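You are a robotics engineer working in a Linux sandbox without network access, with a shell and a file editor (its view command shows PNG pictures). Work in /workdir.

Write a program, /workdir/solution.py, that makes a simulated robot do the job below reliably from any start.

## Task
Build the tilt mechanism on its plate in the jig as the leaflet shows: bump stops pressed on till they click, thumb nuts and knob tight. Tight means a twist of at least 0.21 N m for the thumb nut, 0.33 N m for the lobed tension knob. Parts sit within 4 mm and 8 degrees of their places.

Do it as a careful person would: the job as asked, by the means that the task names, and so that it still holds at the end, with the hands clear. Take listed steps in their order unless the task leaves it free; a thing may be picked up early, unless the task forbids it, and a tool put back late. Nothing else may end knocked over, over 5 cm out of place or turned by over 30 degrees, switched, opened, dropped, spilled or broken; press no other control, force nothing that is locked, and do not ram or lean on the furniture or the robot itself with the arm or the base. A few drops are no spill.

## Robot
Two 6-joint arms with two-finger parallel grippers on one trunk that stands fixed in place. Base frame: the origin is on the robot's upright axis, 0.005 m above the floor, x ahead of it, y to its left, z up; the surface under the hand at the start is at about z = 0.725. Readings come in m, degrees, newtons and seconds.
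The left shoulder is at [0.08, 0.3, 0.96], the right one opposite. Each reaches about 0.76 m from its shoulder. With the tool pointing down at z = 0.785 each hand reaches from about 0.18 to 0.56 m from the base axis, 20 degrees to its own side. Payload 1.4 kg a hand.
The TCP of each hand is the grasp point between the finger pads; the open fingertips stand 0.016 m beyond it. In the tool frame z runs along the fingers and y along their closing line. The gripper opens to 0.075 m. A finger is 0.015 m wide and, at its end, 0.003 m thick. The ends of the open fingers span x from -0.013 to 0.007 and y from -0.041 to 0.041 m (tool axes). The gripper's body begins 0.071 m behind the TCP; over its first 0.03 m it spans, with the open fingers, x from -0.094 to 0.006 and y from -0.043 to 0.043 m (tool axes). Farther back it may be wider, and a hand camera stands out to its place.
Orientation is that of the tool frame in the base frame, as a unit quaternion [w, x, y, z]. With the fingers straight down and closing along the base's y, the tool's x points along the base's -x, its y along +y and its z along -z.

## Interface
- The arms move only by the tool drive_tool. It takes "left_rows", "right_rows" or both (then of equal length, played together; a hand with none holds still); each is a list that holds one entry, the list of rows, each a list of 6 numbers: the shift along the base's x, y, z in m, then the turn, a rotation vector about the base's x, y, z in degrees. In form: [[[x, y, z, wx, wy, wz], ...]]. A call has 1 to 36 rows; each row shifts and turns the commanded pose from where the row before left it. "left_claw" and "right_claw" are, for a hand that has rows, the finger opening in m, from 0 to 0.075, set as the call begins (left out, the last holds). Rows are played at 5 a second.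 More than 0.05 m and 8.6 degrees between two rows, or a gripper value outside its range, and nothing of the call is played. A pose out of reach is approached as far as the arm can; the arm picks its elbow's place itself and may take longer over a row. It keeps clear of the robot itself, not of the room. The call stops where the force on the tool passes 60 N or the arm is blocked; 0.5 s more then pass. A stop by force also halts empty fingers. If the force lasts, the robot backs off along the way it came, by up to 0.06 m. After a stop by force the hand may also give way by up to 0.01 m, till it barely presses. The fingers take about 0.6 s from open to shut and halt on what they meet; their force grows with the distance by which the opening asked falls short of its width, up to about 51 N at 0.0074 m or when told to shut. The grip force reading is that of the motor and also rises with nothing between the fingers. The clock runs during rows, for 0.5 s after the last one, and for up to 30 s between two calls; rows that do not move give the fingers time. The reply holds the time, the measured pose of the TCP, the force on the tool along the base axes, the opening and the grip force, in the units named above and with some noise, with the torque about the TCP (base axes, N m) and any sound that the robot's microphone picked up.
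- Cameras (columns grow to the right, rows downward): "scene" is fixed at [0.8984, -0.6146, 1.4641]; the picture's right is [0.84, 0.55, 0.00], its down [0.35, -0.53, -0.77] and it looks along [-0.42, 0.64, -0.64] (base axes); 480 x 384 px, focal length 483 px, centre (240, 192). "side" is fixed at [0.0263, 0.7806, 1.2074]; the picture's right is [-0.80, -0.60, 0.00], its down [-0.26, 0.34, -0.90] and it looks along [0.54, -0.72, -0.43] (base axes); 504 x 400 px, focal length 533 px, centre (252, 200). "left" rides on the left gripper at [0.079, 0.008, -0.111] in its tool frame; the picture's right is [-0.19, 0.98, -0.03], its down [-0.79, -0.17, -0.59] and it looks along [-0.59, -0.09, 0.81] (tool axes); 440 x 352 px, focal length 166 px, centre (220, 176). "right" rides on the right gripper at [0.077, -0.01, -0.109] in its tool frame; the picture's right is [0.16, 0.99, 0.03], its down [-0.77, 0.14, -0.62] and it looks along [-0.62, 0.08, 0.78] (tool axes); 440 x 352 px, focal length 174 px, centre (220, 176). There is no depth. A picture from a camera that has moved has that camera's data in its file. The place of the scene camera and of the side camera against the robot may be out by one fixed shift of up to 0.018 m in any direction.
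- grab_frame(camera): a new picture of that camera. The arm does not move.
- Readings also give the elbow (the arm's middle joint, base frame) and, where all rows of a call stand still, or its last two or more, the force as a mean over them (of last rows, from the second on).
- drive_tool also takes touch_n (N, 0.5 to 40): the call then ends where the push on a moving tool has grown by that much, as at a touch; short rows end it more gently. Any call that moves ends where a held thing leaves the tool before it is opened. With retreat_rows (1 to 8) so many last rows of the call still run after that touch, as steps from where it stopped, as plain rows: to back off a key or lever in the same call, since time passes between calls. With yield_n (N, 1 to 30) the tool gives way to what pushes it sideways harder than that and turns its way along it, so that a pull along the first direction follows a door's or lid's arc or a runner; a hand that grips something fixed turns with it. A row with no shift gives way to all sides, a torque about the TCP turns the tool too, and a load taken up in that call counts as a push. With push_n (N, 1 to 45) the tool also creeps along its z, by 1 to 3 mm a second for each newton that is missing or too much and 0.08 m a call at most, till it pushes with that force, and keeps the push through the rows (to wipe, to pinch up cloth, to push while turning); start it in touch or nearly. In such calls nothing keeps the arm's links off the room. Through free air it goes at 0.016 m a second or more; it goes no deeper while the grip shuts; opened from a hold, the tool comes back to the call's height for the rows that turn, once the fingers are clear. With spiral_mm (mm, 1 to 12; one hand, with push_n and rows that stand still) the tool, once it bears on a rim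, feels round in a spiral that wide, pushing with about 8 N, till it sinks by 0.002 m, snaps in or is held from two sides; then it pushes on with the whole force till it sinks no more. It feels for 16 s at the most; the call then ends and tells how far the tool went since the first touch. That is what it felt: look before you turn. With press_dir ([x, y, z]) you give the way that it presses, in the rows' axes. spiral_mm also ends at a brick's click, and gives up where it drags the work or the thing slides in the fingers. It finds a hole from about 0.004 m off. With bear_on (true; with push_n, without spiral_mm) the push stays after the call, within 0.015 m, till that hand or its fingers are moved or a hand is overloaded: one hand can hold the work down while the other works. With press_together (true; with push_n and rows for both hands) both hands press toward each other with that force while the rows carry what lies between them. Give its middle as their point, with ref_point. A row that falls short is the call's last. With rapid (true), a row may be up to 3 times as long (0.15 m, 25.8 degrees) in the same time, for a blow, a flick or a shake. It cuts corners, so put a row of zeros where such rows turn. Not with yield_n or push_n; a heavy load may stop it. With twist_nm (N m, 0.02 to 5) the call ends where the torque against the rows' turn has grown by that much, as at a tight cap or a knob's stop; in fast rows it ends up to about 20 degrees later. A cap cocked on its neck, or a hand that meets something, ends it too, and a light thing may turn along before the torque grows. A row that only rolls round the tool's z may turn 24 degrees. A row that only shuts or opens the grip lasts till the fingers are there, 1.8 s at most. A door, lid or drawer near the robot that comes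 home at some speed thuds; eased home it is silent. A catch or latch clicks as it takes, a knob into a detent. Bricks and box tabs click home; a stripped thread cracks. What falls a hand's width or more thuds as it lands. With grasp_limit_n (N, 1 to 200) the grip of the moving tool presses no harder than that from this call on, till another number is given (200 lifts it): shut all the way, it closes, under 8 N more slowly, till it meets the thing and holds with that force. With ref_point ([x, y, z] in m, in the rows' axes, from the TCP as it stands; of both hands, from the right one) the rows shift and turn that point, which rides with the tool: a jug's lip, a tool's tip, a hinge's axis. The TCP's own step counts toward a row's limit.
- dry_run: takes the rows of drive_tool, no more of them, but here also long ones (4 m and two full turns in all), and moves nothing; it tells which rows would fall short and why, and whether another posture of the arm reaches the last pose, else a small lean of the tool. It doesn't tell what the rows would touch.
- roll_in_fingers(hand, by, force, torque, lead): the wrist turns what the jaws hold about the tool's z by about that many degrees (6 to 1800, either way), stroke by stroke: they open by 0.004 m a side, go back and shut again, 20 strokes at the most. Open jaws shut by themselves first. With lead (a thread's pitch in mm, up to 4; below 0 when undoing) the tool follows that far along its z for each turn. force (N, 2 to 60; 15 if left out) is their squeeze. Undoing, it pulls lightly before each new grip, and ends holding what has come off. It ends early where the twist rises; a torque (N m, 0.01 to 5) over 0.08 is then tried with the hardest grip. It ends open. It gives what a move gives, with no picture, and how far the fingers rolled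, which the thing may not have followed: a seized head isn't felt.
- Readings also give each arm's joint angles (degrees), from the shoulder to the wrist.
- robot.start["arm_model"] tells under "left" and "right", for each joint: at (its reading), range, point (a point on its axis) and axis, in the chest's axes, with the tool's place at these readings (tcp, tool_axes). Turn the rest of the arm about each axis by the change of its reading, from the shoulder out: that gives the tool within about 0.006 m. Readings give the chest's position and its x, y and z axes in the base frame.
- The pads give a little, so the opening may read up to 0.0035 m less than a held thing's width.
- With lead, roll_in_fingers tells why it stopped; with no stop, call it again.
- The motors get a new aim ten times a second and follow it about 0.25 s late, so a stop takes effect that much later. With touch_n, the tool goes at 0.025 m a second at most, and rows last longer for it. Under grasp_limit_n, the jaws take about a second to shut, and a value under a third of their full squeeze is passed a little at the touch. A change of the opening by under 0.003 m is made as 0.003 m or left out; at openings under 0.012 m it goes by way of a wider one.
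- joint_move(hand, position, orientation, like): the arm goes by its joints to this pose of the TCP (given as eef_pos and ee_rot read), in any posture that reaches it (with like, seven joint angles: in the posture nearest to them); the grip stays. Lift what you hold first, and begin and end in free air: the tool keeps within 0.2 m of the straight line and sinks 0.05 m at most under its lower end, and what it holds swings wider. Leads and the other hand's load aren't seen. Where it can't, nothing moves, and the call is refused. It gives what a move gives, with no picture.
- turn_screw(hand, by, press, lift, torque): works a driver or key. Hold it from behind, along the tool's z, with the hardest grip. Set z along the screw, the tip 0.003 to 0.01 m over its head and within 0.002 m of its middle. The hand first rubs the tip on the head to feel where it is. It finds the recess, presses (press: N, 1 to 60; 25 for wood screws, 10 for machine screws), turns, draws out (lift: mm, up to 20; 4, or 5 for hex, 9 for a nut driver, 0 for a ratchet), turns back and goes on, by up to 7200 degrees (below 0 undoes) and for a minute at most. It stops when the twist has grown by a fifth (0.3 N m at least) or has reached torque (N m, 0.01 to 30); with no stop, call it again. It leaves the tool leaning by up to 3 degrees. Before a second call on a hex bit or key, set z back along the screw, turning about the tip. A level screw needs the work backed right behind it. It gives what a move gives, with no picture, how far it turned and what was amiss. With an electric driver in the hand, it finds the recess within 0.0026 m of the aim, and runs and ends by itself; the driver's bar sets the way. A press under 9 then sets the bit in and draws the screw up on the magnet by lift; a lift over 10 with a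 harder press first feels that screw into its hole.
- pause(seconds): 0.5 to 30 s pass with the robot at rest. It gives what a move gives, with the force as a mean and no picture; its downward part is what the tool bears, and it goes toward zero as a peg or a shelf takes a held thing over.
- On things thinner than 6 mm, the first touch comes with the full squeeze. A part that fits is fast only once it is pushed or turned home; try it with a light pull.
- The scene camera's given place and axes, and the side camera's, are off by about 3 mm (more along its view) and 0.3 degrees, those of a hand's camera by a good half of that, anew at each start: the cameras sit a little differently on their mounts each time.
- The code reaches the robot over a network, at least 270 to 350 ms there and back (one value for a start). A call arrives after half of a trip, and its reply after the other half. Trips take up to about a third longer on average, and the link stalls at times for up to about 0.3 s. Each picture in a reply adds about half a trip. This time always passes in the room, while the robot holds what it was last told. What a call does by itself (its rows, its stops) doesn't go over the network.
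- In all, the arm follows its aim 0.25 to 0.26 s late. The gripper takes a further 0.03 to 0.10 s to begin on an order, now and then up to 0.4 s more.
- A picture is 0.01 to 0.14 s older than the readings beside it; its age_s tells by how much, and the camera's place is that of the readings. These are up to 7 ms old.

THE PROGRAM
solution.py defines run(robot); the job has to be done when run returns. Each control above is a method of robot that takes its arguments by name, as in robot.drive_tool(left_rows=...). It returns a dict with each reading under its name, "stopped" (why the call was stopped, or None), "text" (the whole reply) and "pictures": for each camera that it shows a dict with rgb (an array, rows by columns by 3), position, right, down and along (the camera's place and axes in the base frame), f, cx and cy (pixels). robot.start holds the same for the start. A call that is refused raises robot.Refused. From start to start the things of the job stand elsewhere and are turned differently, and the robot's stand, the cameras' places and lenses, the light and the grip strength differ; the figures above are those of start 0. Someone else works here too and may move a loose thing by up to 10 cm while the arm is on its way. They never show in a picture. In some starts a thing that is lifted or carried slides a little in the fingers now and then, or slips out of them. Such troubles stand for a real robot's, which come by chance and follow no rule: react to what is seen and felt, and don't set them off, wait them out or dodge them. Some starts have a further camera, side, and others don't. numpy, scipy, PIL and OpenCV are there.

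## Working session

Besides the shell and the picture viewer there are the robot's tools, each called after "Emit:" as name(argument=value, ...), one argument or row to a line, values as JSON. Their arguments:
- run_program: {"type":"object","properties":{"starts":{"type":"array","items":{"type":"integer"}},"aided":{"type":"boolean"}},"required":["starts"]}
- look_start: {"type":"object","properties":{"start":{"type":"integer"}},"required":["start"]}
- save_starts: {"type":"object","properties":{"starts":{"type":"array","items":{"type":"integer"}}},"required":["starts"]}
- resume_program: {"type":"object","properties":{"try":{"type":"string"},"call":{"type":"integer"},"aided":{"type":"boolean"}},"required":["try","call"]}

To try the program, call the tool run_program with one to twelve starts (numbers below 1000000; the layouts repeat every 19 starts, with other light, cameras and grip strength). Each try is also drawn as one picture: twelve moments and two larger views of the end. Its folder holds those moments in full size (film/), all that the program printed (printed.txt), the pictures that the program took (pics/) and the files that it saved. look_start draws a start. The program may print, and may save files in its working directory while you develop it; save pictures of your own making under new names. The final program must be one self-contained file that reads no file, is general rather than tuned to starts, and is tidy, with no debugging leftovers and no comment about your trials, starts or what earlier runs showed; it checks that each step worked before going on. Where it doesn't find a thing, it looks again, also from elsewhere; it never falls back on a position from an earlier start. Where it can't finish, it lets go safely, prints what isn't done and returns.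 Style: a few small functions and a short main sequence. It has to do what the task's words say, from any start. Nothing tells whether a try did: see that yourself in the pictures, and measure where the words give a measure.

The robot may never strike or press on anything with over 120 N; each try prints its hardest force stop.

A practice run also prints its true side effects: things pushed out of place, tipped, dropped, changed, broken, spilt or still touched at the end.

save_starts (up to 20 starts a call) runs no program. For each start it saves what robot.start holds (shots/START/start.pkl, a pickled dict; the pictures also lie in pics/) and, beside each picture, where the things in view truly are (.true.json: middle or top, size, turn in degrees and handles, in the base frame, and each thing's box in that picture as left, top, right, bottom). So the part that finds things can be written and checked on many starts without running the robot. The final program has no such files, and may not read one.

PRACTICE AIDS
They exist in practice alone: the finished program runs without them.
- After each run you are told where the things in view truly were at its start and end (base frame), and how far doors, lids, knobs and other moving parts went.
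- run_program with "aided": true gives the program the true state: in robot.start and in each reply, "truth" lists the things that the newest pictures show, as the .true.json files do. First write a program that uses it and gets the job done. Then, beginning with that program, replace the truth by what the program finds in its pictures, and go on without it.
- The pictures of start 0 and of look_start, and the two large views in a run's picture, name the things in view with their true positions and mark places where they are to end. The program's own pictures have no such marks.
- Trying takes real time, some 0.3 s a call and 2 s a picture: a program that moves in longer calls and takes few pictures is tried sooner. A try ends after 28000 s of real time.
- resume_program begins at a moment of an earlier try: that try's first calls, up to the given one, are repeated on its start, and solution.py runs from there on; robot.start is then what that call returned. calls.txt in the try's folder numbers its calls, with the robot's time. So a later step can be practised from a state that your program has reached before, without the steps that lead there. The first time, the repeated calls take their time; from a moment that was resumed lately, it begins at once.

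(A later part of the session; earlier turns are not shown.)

```bash
cd /workdir && cat src/i_bench.py dev/harness.py dev/exp.py dev/data.py solution.py
```

```text
from g_plan import *
# ---------------------------------------------------------------- moving about the bench

STATIONS = [(410, 150, 135, 20, 5), (390, 30, 135, -60, 5), (290, 70, 135, -10, 0), (290, 200, 135, -35, 0),
            (290, 340, 135, 0, 0), (400, 410, 135, 25, 5), (420, 280, 135, -30, 5), (550, 380, 135, -20, 25),
            (630, 270, 120, -20, 38), (560, 200, 135, 20, 25), (610, 90, 135, -15, 38), (520, 50, 135, -40, 25)]
WORK_PLACE = 405
HANDLE = Kind("long stud", 1, Shape([drum(8, 0, 99)]), [(None, 62 * Z, 8)])


class Bench:
    """The hands, the parts as far as they are known, and the pictures that still hold."""

    def __init__(self, robot):
        self.robot, self.belief, self.parts, self.views = robot, Belief(), [], []
        self.hands = [Hand(robot, self.belief, side) for side in ("left", "right")]
        self.find_jig(robot.start["pictures"]["scene"])

    def find_jig(self, picture):
        found = self.belief.to_base(search_jig(View(picture, self.belief.to_jig(camera_pose(picture))), 200))
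        self.belief.mean[:4] = np.r_[place_of(found), turn_of(found)[2]]

    def ground(self, *without):
        return Ground([part for part in self.parts if part not in without])

    def station(self, hand, x, y, height, heading, lean):
        """A tool pose that is fixed to the robot, given for the left hand and mirrored for the right."""
        sign = 1 if hand.side == "left" else -1
        return self.belief.to_jig(tool_pose([x, sign * y, self.belief.mean[2] + height], sign * heading, lean))

    def travel(self, hand, goal, gap=None):
        """Go up as far as needed, across, and down to the goal."""
        for other in self.hands:
            if other is not hand and not other.parked:
                hand.parked = True
                self.travel(other, self.station(other, 270, 430, 190, 30, 0))
                other.parked = True
        hand.parked, start = False, hand.pose
        points = np.concatenate(hand.points(max(hand.gap, gap or 0)))[::2]
        if hand.part:
            points = np.r_[points, carry(hand.hold, hand.part.kind.shape.points)]
        path = self.belief.to_jig(np.array(hand.path(*self.belief.to_base(np.array([start, goal])), 50)))
        height = np.max(path[:, 2, 3] - self.ground(hand.part).headroom(path, points, 14)) + 15
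        raised = [shift(max(height - pose[2, 3], 0) * Z) @ pose for pose in (start, goal)]
        if raised[0] is not start and height > start[2, 3] + 3 and gap is not None:
            hand.move(raised[0])
            hand.move(raised[1], *[goal][:int(height > goal[2, 3])], gap=gap)
        else:
            hand.move(*raised[int(height < start[2, 3] + 3):], *[goal][:int(height > goal[2, 3])], gap=gap)

    def look(self, hand, **options):
        self.views.append(hand.look(**options))
        return self.views[-1]

    def survey(self):
        """Look the whole bench over with both hands."""
        self.views = []
        for hand in self.hands:
            for station in STATIONS:
                self.travel(hand, self.station(hand, *station), gap=99)
                self.look(hand, fingers=True)

    def slide_jig(self, handle, target):
        """Take the jig by a handle and draw it over the table till its origin is at the target in the base frame."""
        step = place_of(self.belief.to_jig(shift([*target, self.belief.mean[2]])))
        ways = sum([picks(hand, self.ground(), handle.kind, handle.pose) for hand in self.hands], [])
        way = min(ways, key=lambda way: way.cost + strain(way.hand, shift(step) @ way.grasp))
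        hand = way.hand
        self.travel(hand, shift(45 * Z) @ way.grasp, gap=way.width + 2 * OPEN_BY)
        self.look(hand)
        hand.move(way.grasp, speed=80)
        self.look(hand)
        hand.move(way.grasp)
        hand.bear(way.grasp, rest=3, gap=0)
        before = self.belief.to_base(hand.pose)
        hand.bear(shift(step) @ way.grasp, speed=35, rest=2)
        self.belief.mean[:2] += place_of(self.belief.to_base(hand.pose) - before)[:2]
        self.belief.doubt_jig(8)
        self.look(hand)
        hand.move(hand.pose, rest=2, gap=way.width + 2 * OPEN_BY)
        hand.move(shift(60 * Z) @ hand.pose, speed=100)
        self.belief.doubt_jig(3)
        self.look(hand)
"dev only: logging wrapper round the robot"
import pickle,time,numpy as np,cv2,os
np.set_printoptions(precision=2,suppress=True,linewidth=200)
def say(*a): print(*[round(float(x),2) if isinstance(x,(float,np.floating)) else x for x in a],file=open('log.txt','a'))
class Logged:
    def __init__(s,robot,n=0):
        s._r=robot;s.start=robot.start;s.Refused=robot.Refused;s.n=n;s.t=robot.start['t'];s.truth=robot.start.get('truth');s.last=robot.start
        s.f=open('calls.pkl','ab');pickle.dump(('start',{},{k:v for k,v in robot.start.items() if k!='pictures'}),s.f)
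    def __getattr__(s,name):
        if name.startswith('_'): raise AttributeError(name)
        def f(**k):
            r=getattr(s._r,name)(**k);s.n+=1;s.t=r.get('t',s.t);s.truth=r.get('truth',s.truth);s.last=r
            pickle.dump((name,k,{a:b for a,b in r.items() if a!='pictures'}),s.f);s.f.flush()
            return r
        return f
def load_calls(d):
    out=[];f=open(d+'/calls.pkl','rb')
    while True:
        try: out.append(pickle.load(f))
        except EOFError: return out
import os;os.environ['OMP_NUM_THREADS']=os.environ['OPENBLAS_NUM_THREADS']='1'
import sys;sys.path[:0]=['/workdir/src','/workdir/dev']
from i_bench import *
from harness import *
cv2.setNumThreads(1)
_look=Hand.look
TAG=['']
def look(h,**k):
    v=_look(h,**k)
    if hasattr(h.robot,'n'):
        pickle.dump(dict(n=h.robot.n,side=h.side,pose=v.pose,tool=v.tool,gap=h.gap,agree=v.agree,jig=h.belief.mean[:5].copy(),tag=TAG[0],miss=v.miss,t=h.robot.t,
                     part=h.part and h.part.kind.name,hold=h.hold),open('views.pkl','ab'))
    return v
Hand.look=look
def which(): return int(os.getcwd().split('start')[-1])
def rep(h,tag,T=None):
    say(tag,'n%d t%.0f'%(h.robot.n,h.robot.t),place_of(h.pose).round(1),'' if T is None else step_between(T,h.pose).round(1),'F',h.read('force').round(),'gap %.1f'%h.gap,(h.reply['stopped'] or '')[:90],*[l for l in h.reply['text'].split('\n') if not l.startswith(('left','right','t:','chest','truth','stopped'))])
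def rel(h,d,w=(0,0,0),n=1,still=0,**k):
    return h.follow([stepped(h.aim,np.r_[d,w]*min(i+1,n)/n) for i in range(n+still)],**k)
BYNAME={k.name:k for k in KINDS}
def rough_parts(things,b):
    out=[]
    for t in things:
        k=BYNAME.get(t['name'])
        if k is None: continue
        c=b.to_jig(shift(1e3*np.array(t['centre']))@turn(Z,t['yaw']+(-90 if k in(BUSH,COVER) else 90 if k in (PIN,LEVER) else 0)))
        if k is LEVER: c=shift(place_of(c))
        out.append(Part(k,c@shift(-k.middle)))
    return out
import os;os.environ['OMP_NUM_THREADS']=os.environ['OPENBLAS_NUM_THREADS']='1'
import sys,glob,pickle;sys.path[:0]=['/workdir/src','/workdir/dev','/workdir']
from h_find import *
from harness import load_calls
from mont import mont
import util
np.set_printoptions(precision=2,suppress=True,linewidth=200)
KINDS=EASIEST_FIRST;BYNAME={k.name:k for k in KINDS};COUNT={k:sum(s.kind is k for s in SEATS) for k in KINDS}
def load_views(run,want=lambda d:True):
    log=load_calls(run);fs=sorted((f for f in glob.glob(run+'/pics/*.png') if '/000_' not in f),key=lambda f:int(f.split('/')[-1].split('_')[0]))
    files=dict(zip([n for n,l in enumerate(log) if l[0]=='grab_frame'],fs));out=[];f=open(run+'/views.pkl','rb')
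    while True:
        try: d=pickle.load(f)
        except EOFError: return out
        if not want(d): continue
        v=View(util.loadpic(files[d['n']]),d['pose']);v.__dict__.update(d);v.truth=log[d['n']][2].get('truth');v.file=files[d['n']];s=d['jig'][4]
        out.append(v.without([carry(d['tool'],so/s) for so in fingers_shown(d['gap']*s)]))
def things(views):
    "distinct true things seen in these views, latest first"
    out=[]
    for v in views[::-1]:
        for t in v.truth or []:
            if not any(t['name']==o['name'] and norm(np.subtract(t['centre'],o['centre']))<.012 for o in out): out.append(t)
    return out
LEVER_MID=np.array([29,353.3,19.5])
def true_frame(T,s):
    N={t['name']:t for t in T};lv=N['height lever rod'];c=1e3*np.array(lv['centre']);yaw=(lv['yaw']+90+90)%180-90
    if 'thrust disc' in N:
        y=heading_of(c-1e3*np.array(N['thrust disc']['centre']))-heading_of(LEVER_MID-[92,-235,0])
        if abs(y-yaw)<1.2: yaw=y
    return shift(c)@turn(Z,yaw)@shift(-LEVER_MID*s)
def true_parts(views):
    T=things(views);s=views[-1].jig[4];J=true_frame(T,s)
    return [dict(t,mid=carry(inv(J),1e3*np.array(t['centre']))/s,yawj=t['yaw']-turn_of(J)[2]) for t in T]
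def crop(v,p,half=30,K=4,flip=True,marks=()):
    c=v.project(np.asarray(p,float));M=np.float32([[K,0,(half-c[0])*K],[0,K,(half-c[1])*K]])
    im=cv2.warpAffine(np.uint8(v.rgb[...,::-1]),M,(2*half*K,)*2,flags=cv2.INTER_CUBIC)
    for pts,col in marks:
        for q in (v.project(pts)-c+half)*K: cv2.circle(im,tuple((q*8).round().astype(int)),4,col,-1,cv2.LINE_AA,3)
    return im[::-1,::-1].copy() if flip else im
def label(im,t): cv2.putText(im,str(t),(2,11),0,.4,(0,0,0),3);cv2.putText(im,str(t),(2,11),0,.4,(0,255,255));return im
def balance(V):
    for side in('left','right'):
        P=plan_points(np.arange(-230,-150,10.),np.arange(-400,400,10.),TABLE).reshape(-1,3)
        w=np.median(np.concatenate([sample(v.rgb,v.project(P))[v.shows(v.project(P))&(v.depth(P)>30)] for v in V if v.side==side]),0)
        for v in V:
            if v.side==side: v.white=w
    return V
STARTS=[0,3,4,5,7,8,9,10,13,14,16,18]
import sys;sys.path.insert(0,'/workdir/dev')
from exp import *
import util
def run(robot):
    robot=Logged(robot);B=Bench(robot);b=B.belief
    TAG[0]='survey';B.survey();say('survey',robot.t,[int(v.agree) for v in B.views],b.mean[:5])
    B.parts=rough_parts(util.truth(which()%19),b)
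    dz=np.median([p.pose[2,3]-19.5 for p in B.parts if p.kind in(PIN,LEVER)]);say('dz',dz)
    for p in B.parts: p.pose[2,3]-=dz
    todo=[]
    for p in B.parts:
        ways=sorted(sum([picks(h,B.ground(),p.kind,p.pose)[:1] for h in B.hands],[]),key=lambda w:w.cost)
        if ways: todo.append((ways[0].hand.side,p.pose[1,3],p,ways[0]))
        else: say('no pick',p.kind.name,p.middle)
    for _,_,p,w in sorted(todo,key=lambda t:t[:2]):
        TAG[0]=p.kind.name;B.travel(w.hand,shift(45*Z)@w.grasp,gap=w.width+OPEN_BY);v=B.look(w.hand)
        say(p.kind.name,p.middle.round(),w.hand.side,'cost',w.cost,'lean',180-tilt_of(w.grasp),v.agree,w.hand.reply['stopped'] or '')
    TAG[0]='pull';y=b.mean[1];B.slide_jig(Part(HANDLE,shift([*LONG_STUD,0])),(WORK_PLACE,np.clip(y,-30,30)));say('pulled',robot.t,b.mean[:5],[int(v.agree) for v in B.views[-4:]],B.views[-2].miss)
    B.parts=[]
    TAG[0]='survey2';B.survey();say('survey',robot.t,[int(v.agree) for v in B.views],b.mean[:5])
```

View /workdir/leaflet.png

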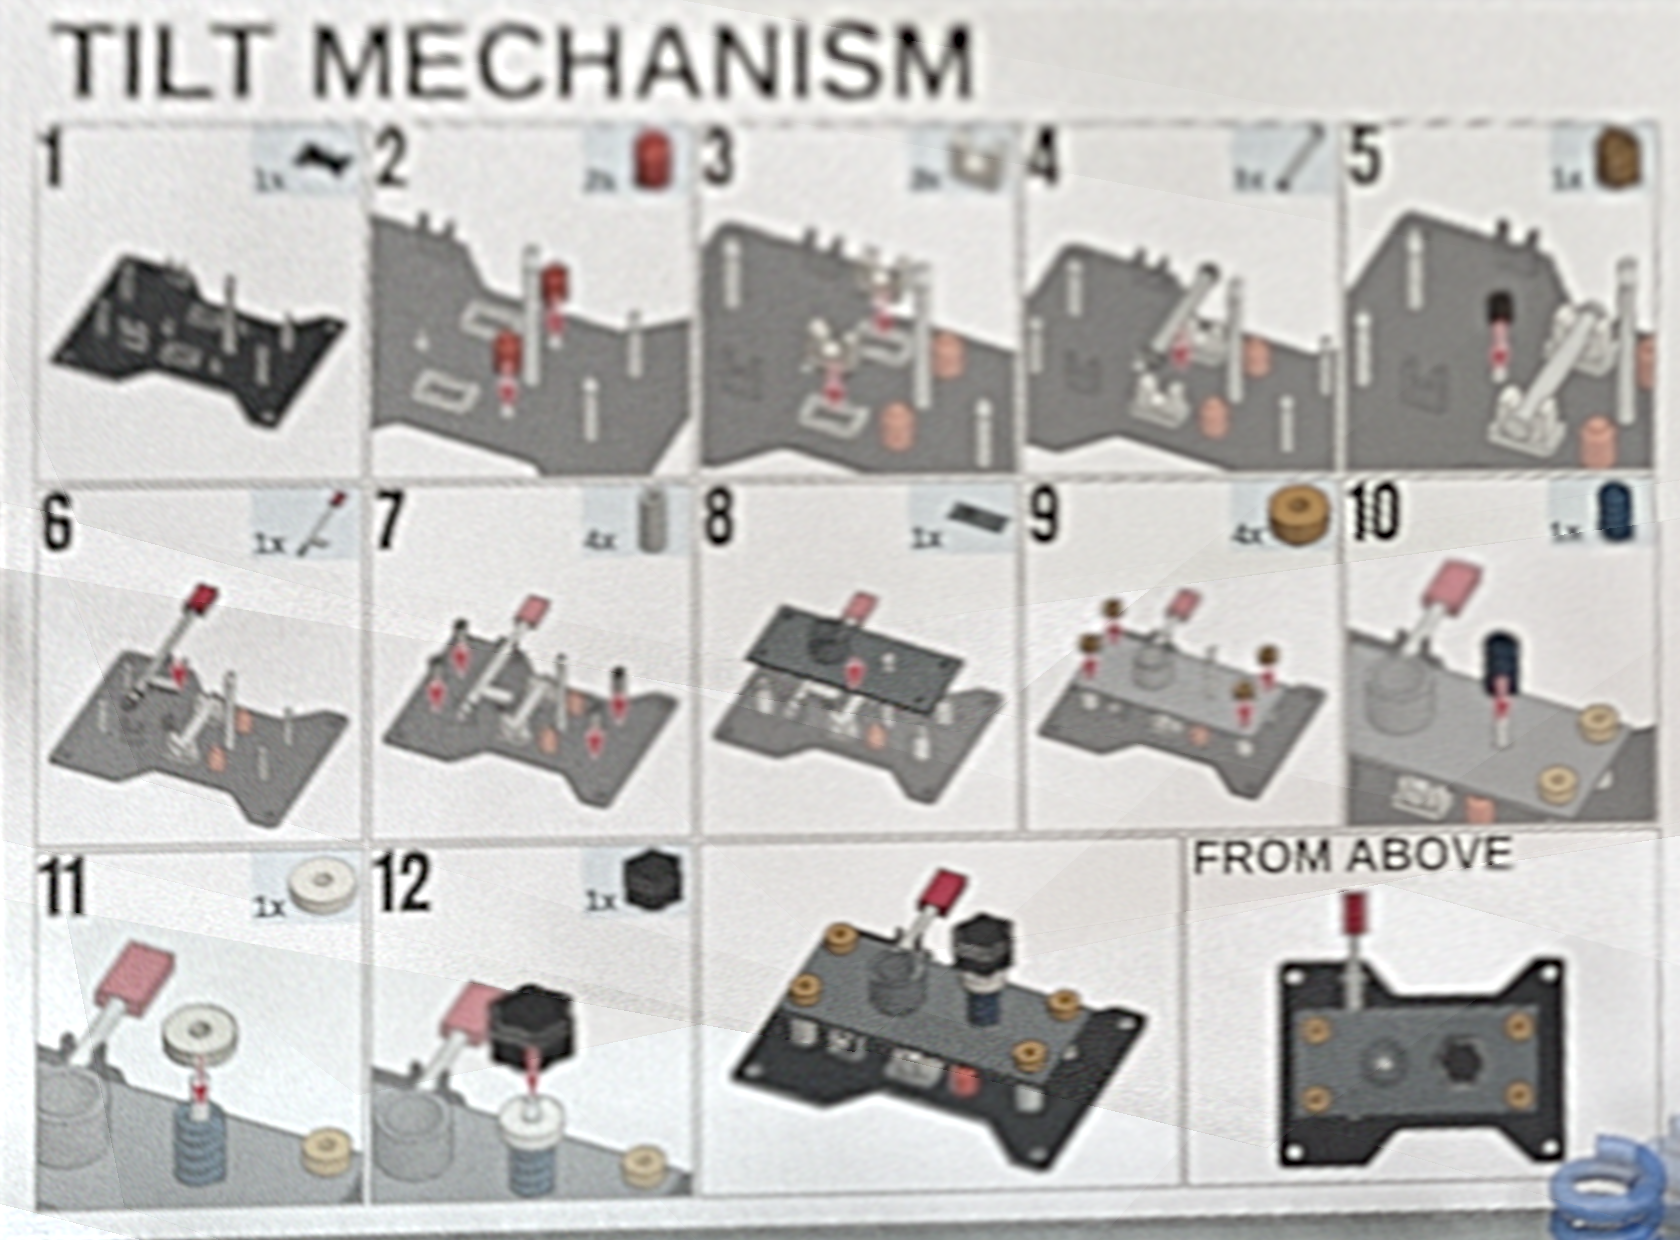

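```bash
cd /workdir && ls runs | tail -20 && ls runs/010_start0 && cat tmp/mk.py tmp/pl.py dev/dry.py dev/replay.py mont.py && cat runs/010_start0/log.txt && cat runs/010_start0/calls.txt | head -30
```

```text
007_start3
008_start2
008_start4
008_start5
009_start1
009_start2
009_start5
009_start6
010_start0
010_start10
010_start13
010_start14
010_start16
010_start18
010_start3
010_start4
010_start5
010_start7
010_start8
010_start9
calls.pkl
calls.txt
film
film.png
log.txt
pics
printed.txt
solution.py
views.pkl
"cache the parts found in run 010 (truth fills the gaps) for planner tests"
import sys,time;sys.path[:0]=['/workdir/dev']
from data import *
tag=sys.argv[1];out={}
for i in STARTS:
    j0=load_views(f'runs/010_start{i}',lambda d:d['tag']=='survey' and d['n']>44)[-1].jig
    V=balance(load_views(f'runs/010_start{i}',lambda d:d['tag']==tag));T=true_parts(V);t=time.time();j=V[-1].jig
    cells=plan_points(np.arange(-380,430,CELL),np.arange(-600,600,CELL),0);base=carry(shift(j[:3])@turn(Z,j[3]),cells*j[4]);first=carry(inv(shift(j0[:3])@turn(Z,j0[3])),base)/j[4]
    S=Search(V,cells,(base[...,0]>190)&(first[...,0]<np.where(np.abs(first[...,1])<245,220,290))&(np.abs(first[...,1])<520));parts=[];o=[]
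    for k in EASIEST_FIRST:
        F=S.find(k,COUNT[k],parts)
        for p in F[:]:
            if k not in(KNOB,NUT) and not any(t['name']==k.name and norm(p.middle-t['mid'])<8 for t in T): o.append('false %s %s %.2f'%(k.name,p.middle.round(),p.score));F.remove(p)
        for t in T:
            if t['name']==k.name and not any(norm(p.middle-t['mid'])<8 for p in F):
                o.append('miss %s %s'%(k.name,t['mid'].round()));q=turn(Z,t['yawj']+90*(k is COVER))@turn(Y,90*(t.get('tilt',0)>45)) if k is not SLEEVE or not t.get('tilt') else turn(Y,90)
                F.append(Part(k,shift([*t['mid'][:2],Ground().floor(t['mid'])+12*(k is COVER)])@k.set_down(q[None])[0]))
        parts+=F
    out[i]=(j,[(p.kind.name,p.pose) for p in parts]);print(tag,i,o,flush=True)
pickle.dump(out,open(f'tmp/parts_{tag}.pkl','wb'))
import sys,time;sys.path[:0]=['/workdir/dev']
from data import *
D=pickle.load(open('tmp/parts_survey2.pkl','rb'));D1=pickle.load(open('tmp/parts_survey.pkl','rb'))
def rest_of(k,pose):
    "snap to level"
    z=pose[:3,2];t=tilt_of(pose);want=round(t/90)*90;ax=unit(np.cross(z,Z));p=turn(ax,t-want)@pose;p[:3,3]=0;m=carry(pose,k.middle)
    return shift([*m[:2],Ground().floor(m)])@k.set_down(p[None])[0]
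def desc(p,w,direct):
    if not w.hand: return 'NONE(%s t%d)'%(p.middle.round(),tilt_of(p.pose))
    t=w.goal@inv(p.pose)@w.grasp
    return '%s%.1f[%d>%d%s]'%(w.hand.side[0],w.cost,round(lean_of(w.grasp))*-np.sign(w.grasp[2,0]+1e-6),round(lean_of(t))*-np.sign(t[2,0]+1e-6),'' if direct else ' @%d,%d t%d'%(*carry(w.goal,p.kind.middle)[:2],tilt_of(w.goal)))
for i in map(int,sys.argv[2:]):
    class R: start=pickle.load(open(f'shots/{i}/start.pkl','rb'))
    b=Belief();H=[Hand(R,b,h) for h in('left','right')];t0=time.time();out=[]
    if sys.argv[1]=='pre':
        j,L=D1[i];b.mean[:5]=j;parts=[Part(BYNAME[n],p) for n,p in L]
        for p in parts:
            if p.kind.round and 20<tilt_of(p.pose)<170 or p.kind is STOP and tilt_of(p.pose)>20:
                o=[p.kind.name.split()[-1][:4]+str(p.middle[:2].round())]
                for _ in range(4):
                    w,d=plan(H,parts,p);o.append(desc(p,w,d))
                    if not w.hand: break
                    p.pose=rest_of(p.kind,w.goal)
                    if tilt_of(p.pose)<5 or p.kind.reversible and tilt_of(p.pose)>175: break
                out.append(' '.join(o))
    else:
        j,L=D[i];b.mean[:5]=j;dx=(j[0]-405)/j[4];b.mean[0]=405;parts=[Part(BYNAME[n],p) for n,p in L]
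        for p in parts:
            if p.middle[0]>180 and p.pose[2,3]<-3: p.pose=shift(dx*X)@p.pose
            if -140<p.middle[0]<-120: p.pose=shift(-30*X)@p.pose
        for seat in SEATS:
            c=[p for p in parts if p.kind is seat.kind and not p.seat]
            if not c: out.append('no '+seat.kind.name);continue
            p=min(c,key=lambda p:norm(p.middle-place_of(seat.pose)));o=[p.kind.name.split()[-1][:4]]
            for _ in range(4):
                w,d=plan(H,parts,p,seat);o.append(desc(p,w,d))
                if d or not w.hand: break
                p.pose=rest_of(p.kind,w.goal)
            p.pose,p.seat=seat.pose,seat
            if len(o)>2 or w.cost>3: out.append(' '.join(o))
    print(i,'%.0fs'%(time.time()-t0),' | '.join(out),flush=True)
"a kinematic stand-in for the robot to catch crashes and refused rows before a real run"
import sys,pickle,os;sys.path[:0]=['/workdir/src','/workdir/dev','/workdir']
from i_bench import *
class Dry:
    class Refused(Exception): pass
    def __init__(s,i):
        s.start=pickle.load(open(f'/workdir/shots/{i}/start.pkl','rb'));s.T={};s.M={};s.g={};s.t=0
        for h in('left','right'):
            w,x,y,z=s.start[h+'_ee_rot'];T=shift(1e3*np.array(s.start[h+'_eef_pos']));T[:3,:3]=Rotation.from_quat([x,y,z,w]).as_matrix();s.T[h]=T;s.M[h]=inv(T)@camera_pose(s.start['pictures'][h]);s.g[h]=.075
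    def reply(s):
        r=dict(s.start,t=s.t,stopped=None,text='')
        for h,T in s.T.items(): r[h+'_eef_pos']=place_of(T)/1e3;r[h+'_ee_rot']=np.roll(Rotation.from_matrix(T[:3,:3]).as_quat(),1);r[h+'_gripper_width']=s.g[h]
        return r
    def drive_tool(s,**k):
        for h in s.T:
            for r in k.get(h+'_rows',[[]])[0]:
                r=np.array(r);assert norm(r[:3])<=.05 and norm(r[3:])<=8.6,r
                s.T[h]=stepped(s.T[h],r*[1e3,1e3,1e3,1,1,1]);s.t+=.2;q=joint_angles(h,s.T[h])
                if np.minimum(q-JOINT_LOW,JOINT_HIGH-q).min()<-2: print('limit',h,q.round(),place_of(s.T[h]).round())
            s.g[h]=k.get(h+'_claw',s.g[h])
        s.t+=.85;return s.reply()
    def grab_frame(s,camera):
        p=dict(s.start['pictures'][camera]);s.t+=.5
        if camera in s.T:
            C=s.T[camera]@s.M[camera];p.update(position=place_of(C)/1e3,right=C[:3,0],down=C[:3,1],along=C[:3,2],rgb=p['rgb']*0+128)
        return {'pictures':{camera:p}}
if __name__=='__main__':
    i=int(sys.argv[1]);d=f'/workdir/tmp/dry_start{i}';os.system(f'rm -rf {d};mkdir -p {d}');os.chdir(d)
    import solution;solution.run(Dry(i));print(open('log.txt').read())
"replay a logged run (calls.pkl + pics) through fresh Hand/Belief objects"
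import sys,glob,pickle;sys.path[:0]=['/workdir/src','/workdir/dev','/workdir']
from f_hand import *
from harness import load_calls
import util
class Fake:
    def __init__(s,run):
        s.run=run;s.log=load_calls(run);s.n=0
        fs=sorted((f for f in glob.glob(run+'/pics/*.png') if '/000_' not in f),key=lambda f:int(f.split('/')[-1].split('_')[0]));s.files=dict(zip([n for n,l in enumerate(s.log) if l[0]=='grab_frame'],fs))
        s.start=dict(s.log[0][2]);s.start['pictures']={c:util.loadpic(f'{run}/pics/000_{c}') for c in('left','right','scene')}
    def grab_frame(s,camera): return {'pictures':{camera:util.loadpic(s.files[s.n])}}
def replay(run,fingers=lambda h:h.gap*h.belief.size>70):
    r=Fake(run);b=Belief();H={h:Hand(r,b,h) for h in('left','right')};p=r.start['pictures']['scene']
    J=b.to_base(search_jig(View(p,b.to_jig(camera_pose(p))),200));b.mean[:4]=np.r_[place_of(J),turn_of(J)[2]]
    for n,(name,k,rep) in enumerate(r.log[1:],1):
        r.n=n
        if name=='grab_frame':
            c=k['camera'];yield n,name,k,H,(H[c].look(fingers(H[c])) if c in H else None)
        else:
            for h in H.values():
                if h.side+'_eef_pos' in rep and (h.side+'_rows' in k or k.get('hand')==h.side): h.take(rep)
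            yield n,name,k,H,None
import sys,cv2,numpy as np,os
def mont(files,dst,cols=2,s=2.0,box=None,labels=True):
    ims=[]
    for f in files:
        im=cv2.imread(f) if isinstance(f,str) else f
        if box: im=im[box[1]:box[3],box[0]:box[2]]
        im=cv2.resize(im,None,fx=s,fy=s,interpolation=cv2.INTER_CUBIC)
        if labels and isinstance(f,str): cv2.putText(im,os.path.basename(f)[:-4],(4,16),0,0.55,(0,255,255),1)
        ims.append(im)
    H=max(i.shape[0] for i in ims);W=max(i.shape[1] for i in ims)
    ims=[cv2.copyMakeBorder(i,0,H-i.shape[0],0,W-i.shape[1],0) for i in ims]
    while len(ims)%cols: ims.append(ims[0]*0)
    cv2.imwrite(dst,np.vstack([np.hstack(ims[i:i+cols]) for i in range(0,len(ims),cols)]))
if __name__=='__main__':
    import argparse
    p=argparse.ArgumentParser();p.add_argument('files',nargs='+');p.add_argument('-c',type=int,default=2);p.add_argument('-s',type=float,default=2);p.add_argument('-o',default='/workdir/tmp/a.png');p.add_argument('-b',type=int,nargs=4)
    a=p.parse_args();mont(a.files,a.o,a.c,a.s,a.b)
survey 88.4 [207, 181, 128, 107, 143, 130, 237, 211, 148, 132, 131, 195, 186, 136, 146, 109, 170, 55, 168, 163, 95, 70, 137, 237] [534.3848  86.8747 740.1615   5.2693   0.9866]
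dz -3.45
no pick saddle bush [-112.9631  214.1126   -0.7707]
no pick pivot pin [-24.7767 287.4061  19.5   ]
no pick small spring [-118.7873   40.6001   -3.8112]
no pick thumb nut [-126.4825 -230.4518   -4.8248]
bump stop [-105.   -2.    8.] left cost 0.0 lean 0.0 156 
spacer sleeve [134.  50.  15.] left cost 1.51 lean 35.0 84 
bump stop [-40. 138.   8.] left cost 5.73 lean 45.0 232 
spacer sleeve [-10. 144.  15.] left cost 0.0 lean 0.0 169 
spacer sleeve [ 95. 147.  15.] left cost 0.69 lean 25.0 116 
spacer sleeve [ 22. 189.  15.] left cost 0.0 lean 0.0 83 
saddle bush [ 99. 206.  11.] left cost 0.69 lean 25.0 57 
height lever rod [ 44. 343.  19.] left cost 0.11 lean 10.0 88 
mechanism cover [   1. -297.   28.] right cost 0.25 lean 15.0 121 
thrust disc [  95. -246.   10.] right cost 1.67 lean 35.0 48 
tension spring [ 164. -198.   21.] right cost 4.21 lean 55.0 37 
thumb nut [-106. -153.    7.] right cost 0.0 lean 0.0 160 
pulled 175.6 [424.3184  37.2068 737.9428   5.3285   0.9871] [198, 193, 150, 201] [-1.4578 -0.3334 -0.6085 -0.0431  0.0934  0.3591]
survey 263.6 [205, 187, 185, 136, 205, 79, 193, 145, 56, 60, 44, 161, 179, 215, 173, 176, 202, 42, 175, 92, 36, 52, 35, 157] [424.5163  39.6621 737.6092   5.5381   0.9865]
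1 2.2 s drive_tool
2 5.3 s drive_tool
3 5.6 s grab_frame
4 9.6 s drive_tool
5 9.9 s grab_frame
6 12.9 s drive_tool
7 13.2 s grab_frame
8 16.4 s drive_tool
9 16.7 s grab_frame
10 19.2 s drive_tool
11 19.5 s grab_frame
12 22.0 s drive_tool
13 22.4 s grab_frame
14 25.5 s drive_tool
15 25.8 s grab_frame
16 28.7 s drive_tool
17 29.1 s grab_frame
18 31.6 s drive_tool
19 31.9 s grab_frame
20 36.0 s drive_tool
21 36.4 s grab_frame
22 39.5 s drive_tool
23 39.9 s grab_frame
24 42.6 s drive_tool
25 42.9 s grab_frame
26 47.0 s drive_tool
27 50.9 s drive_tool
28 51.2 s grab_frame
29 55.1 s drive_tool
30 55.5 s grab_frame
```

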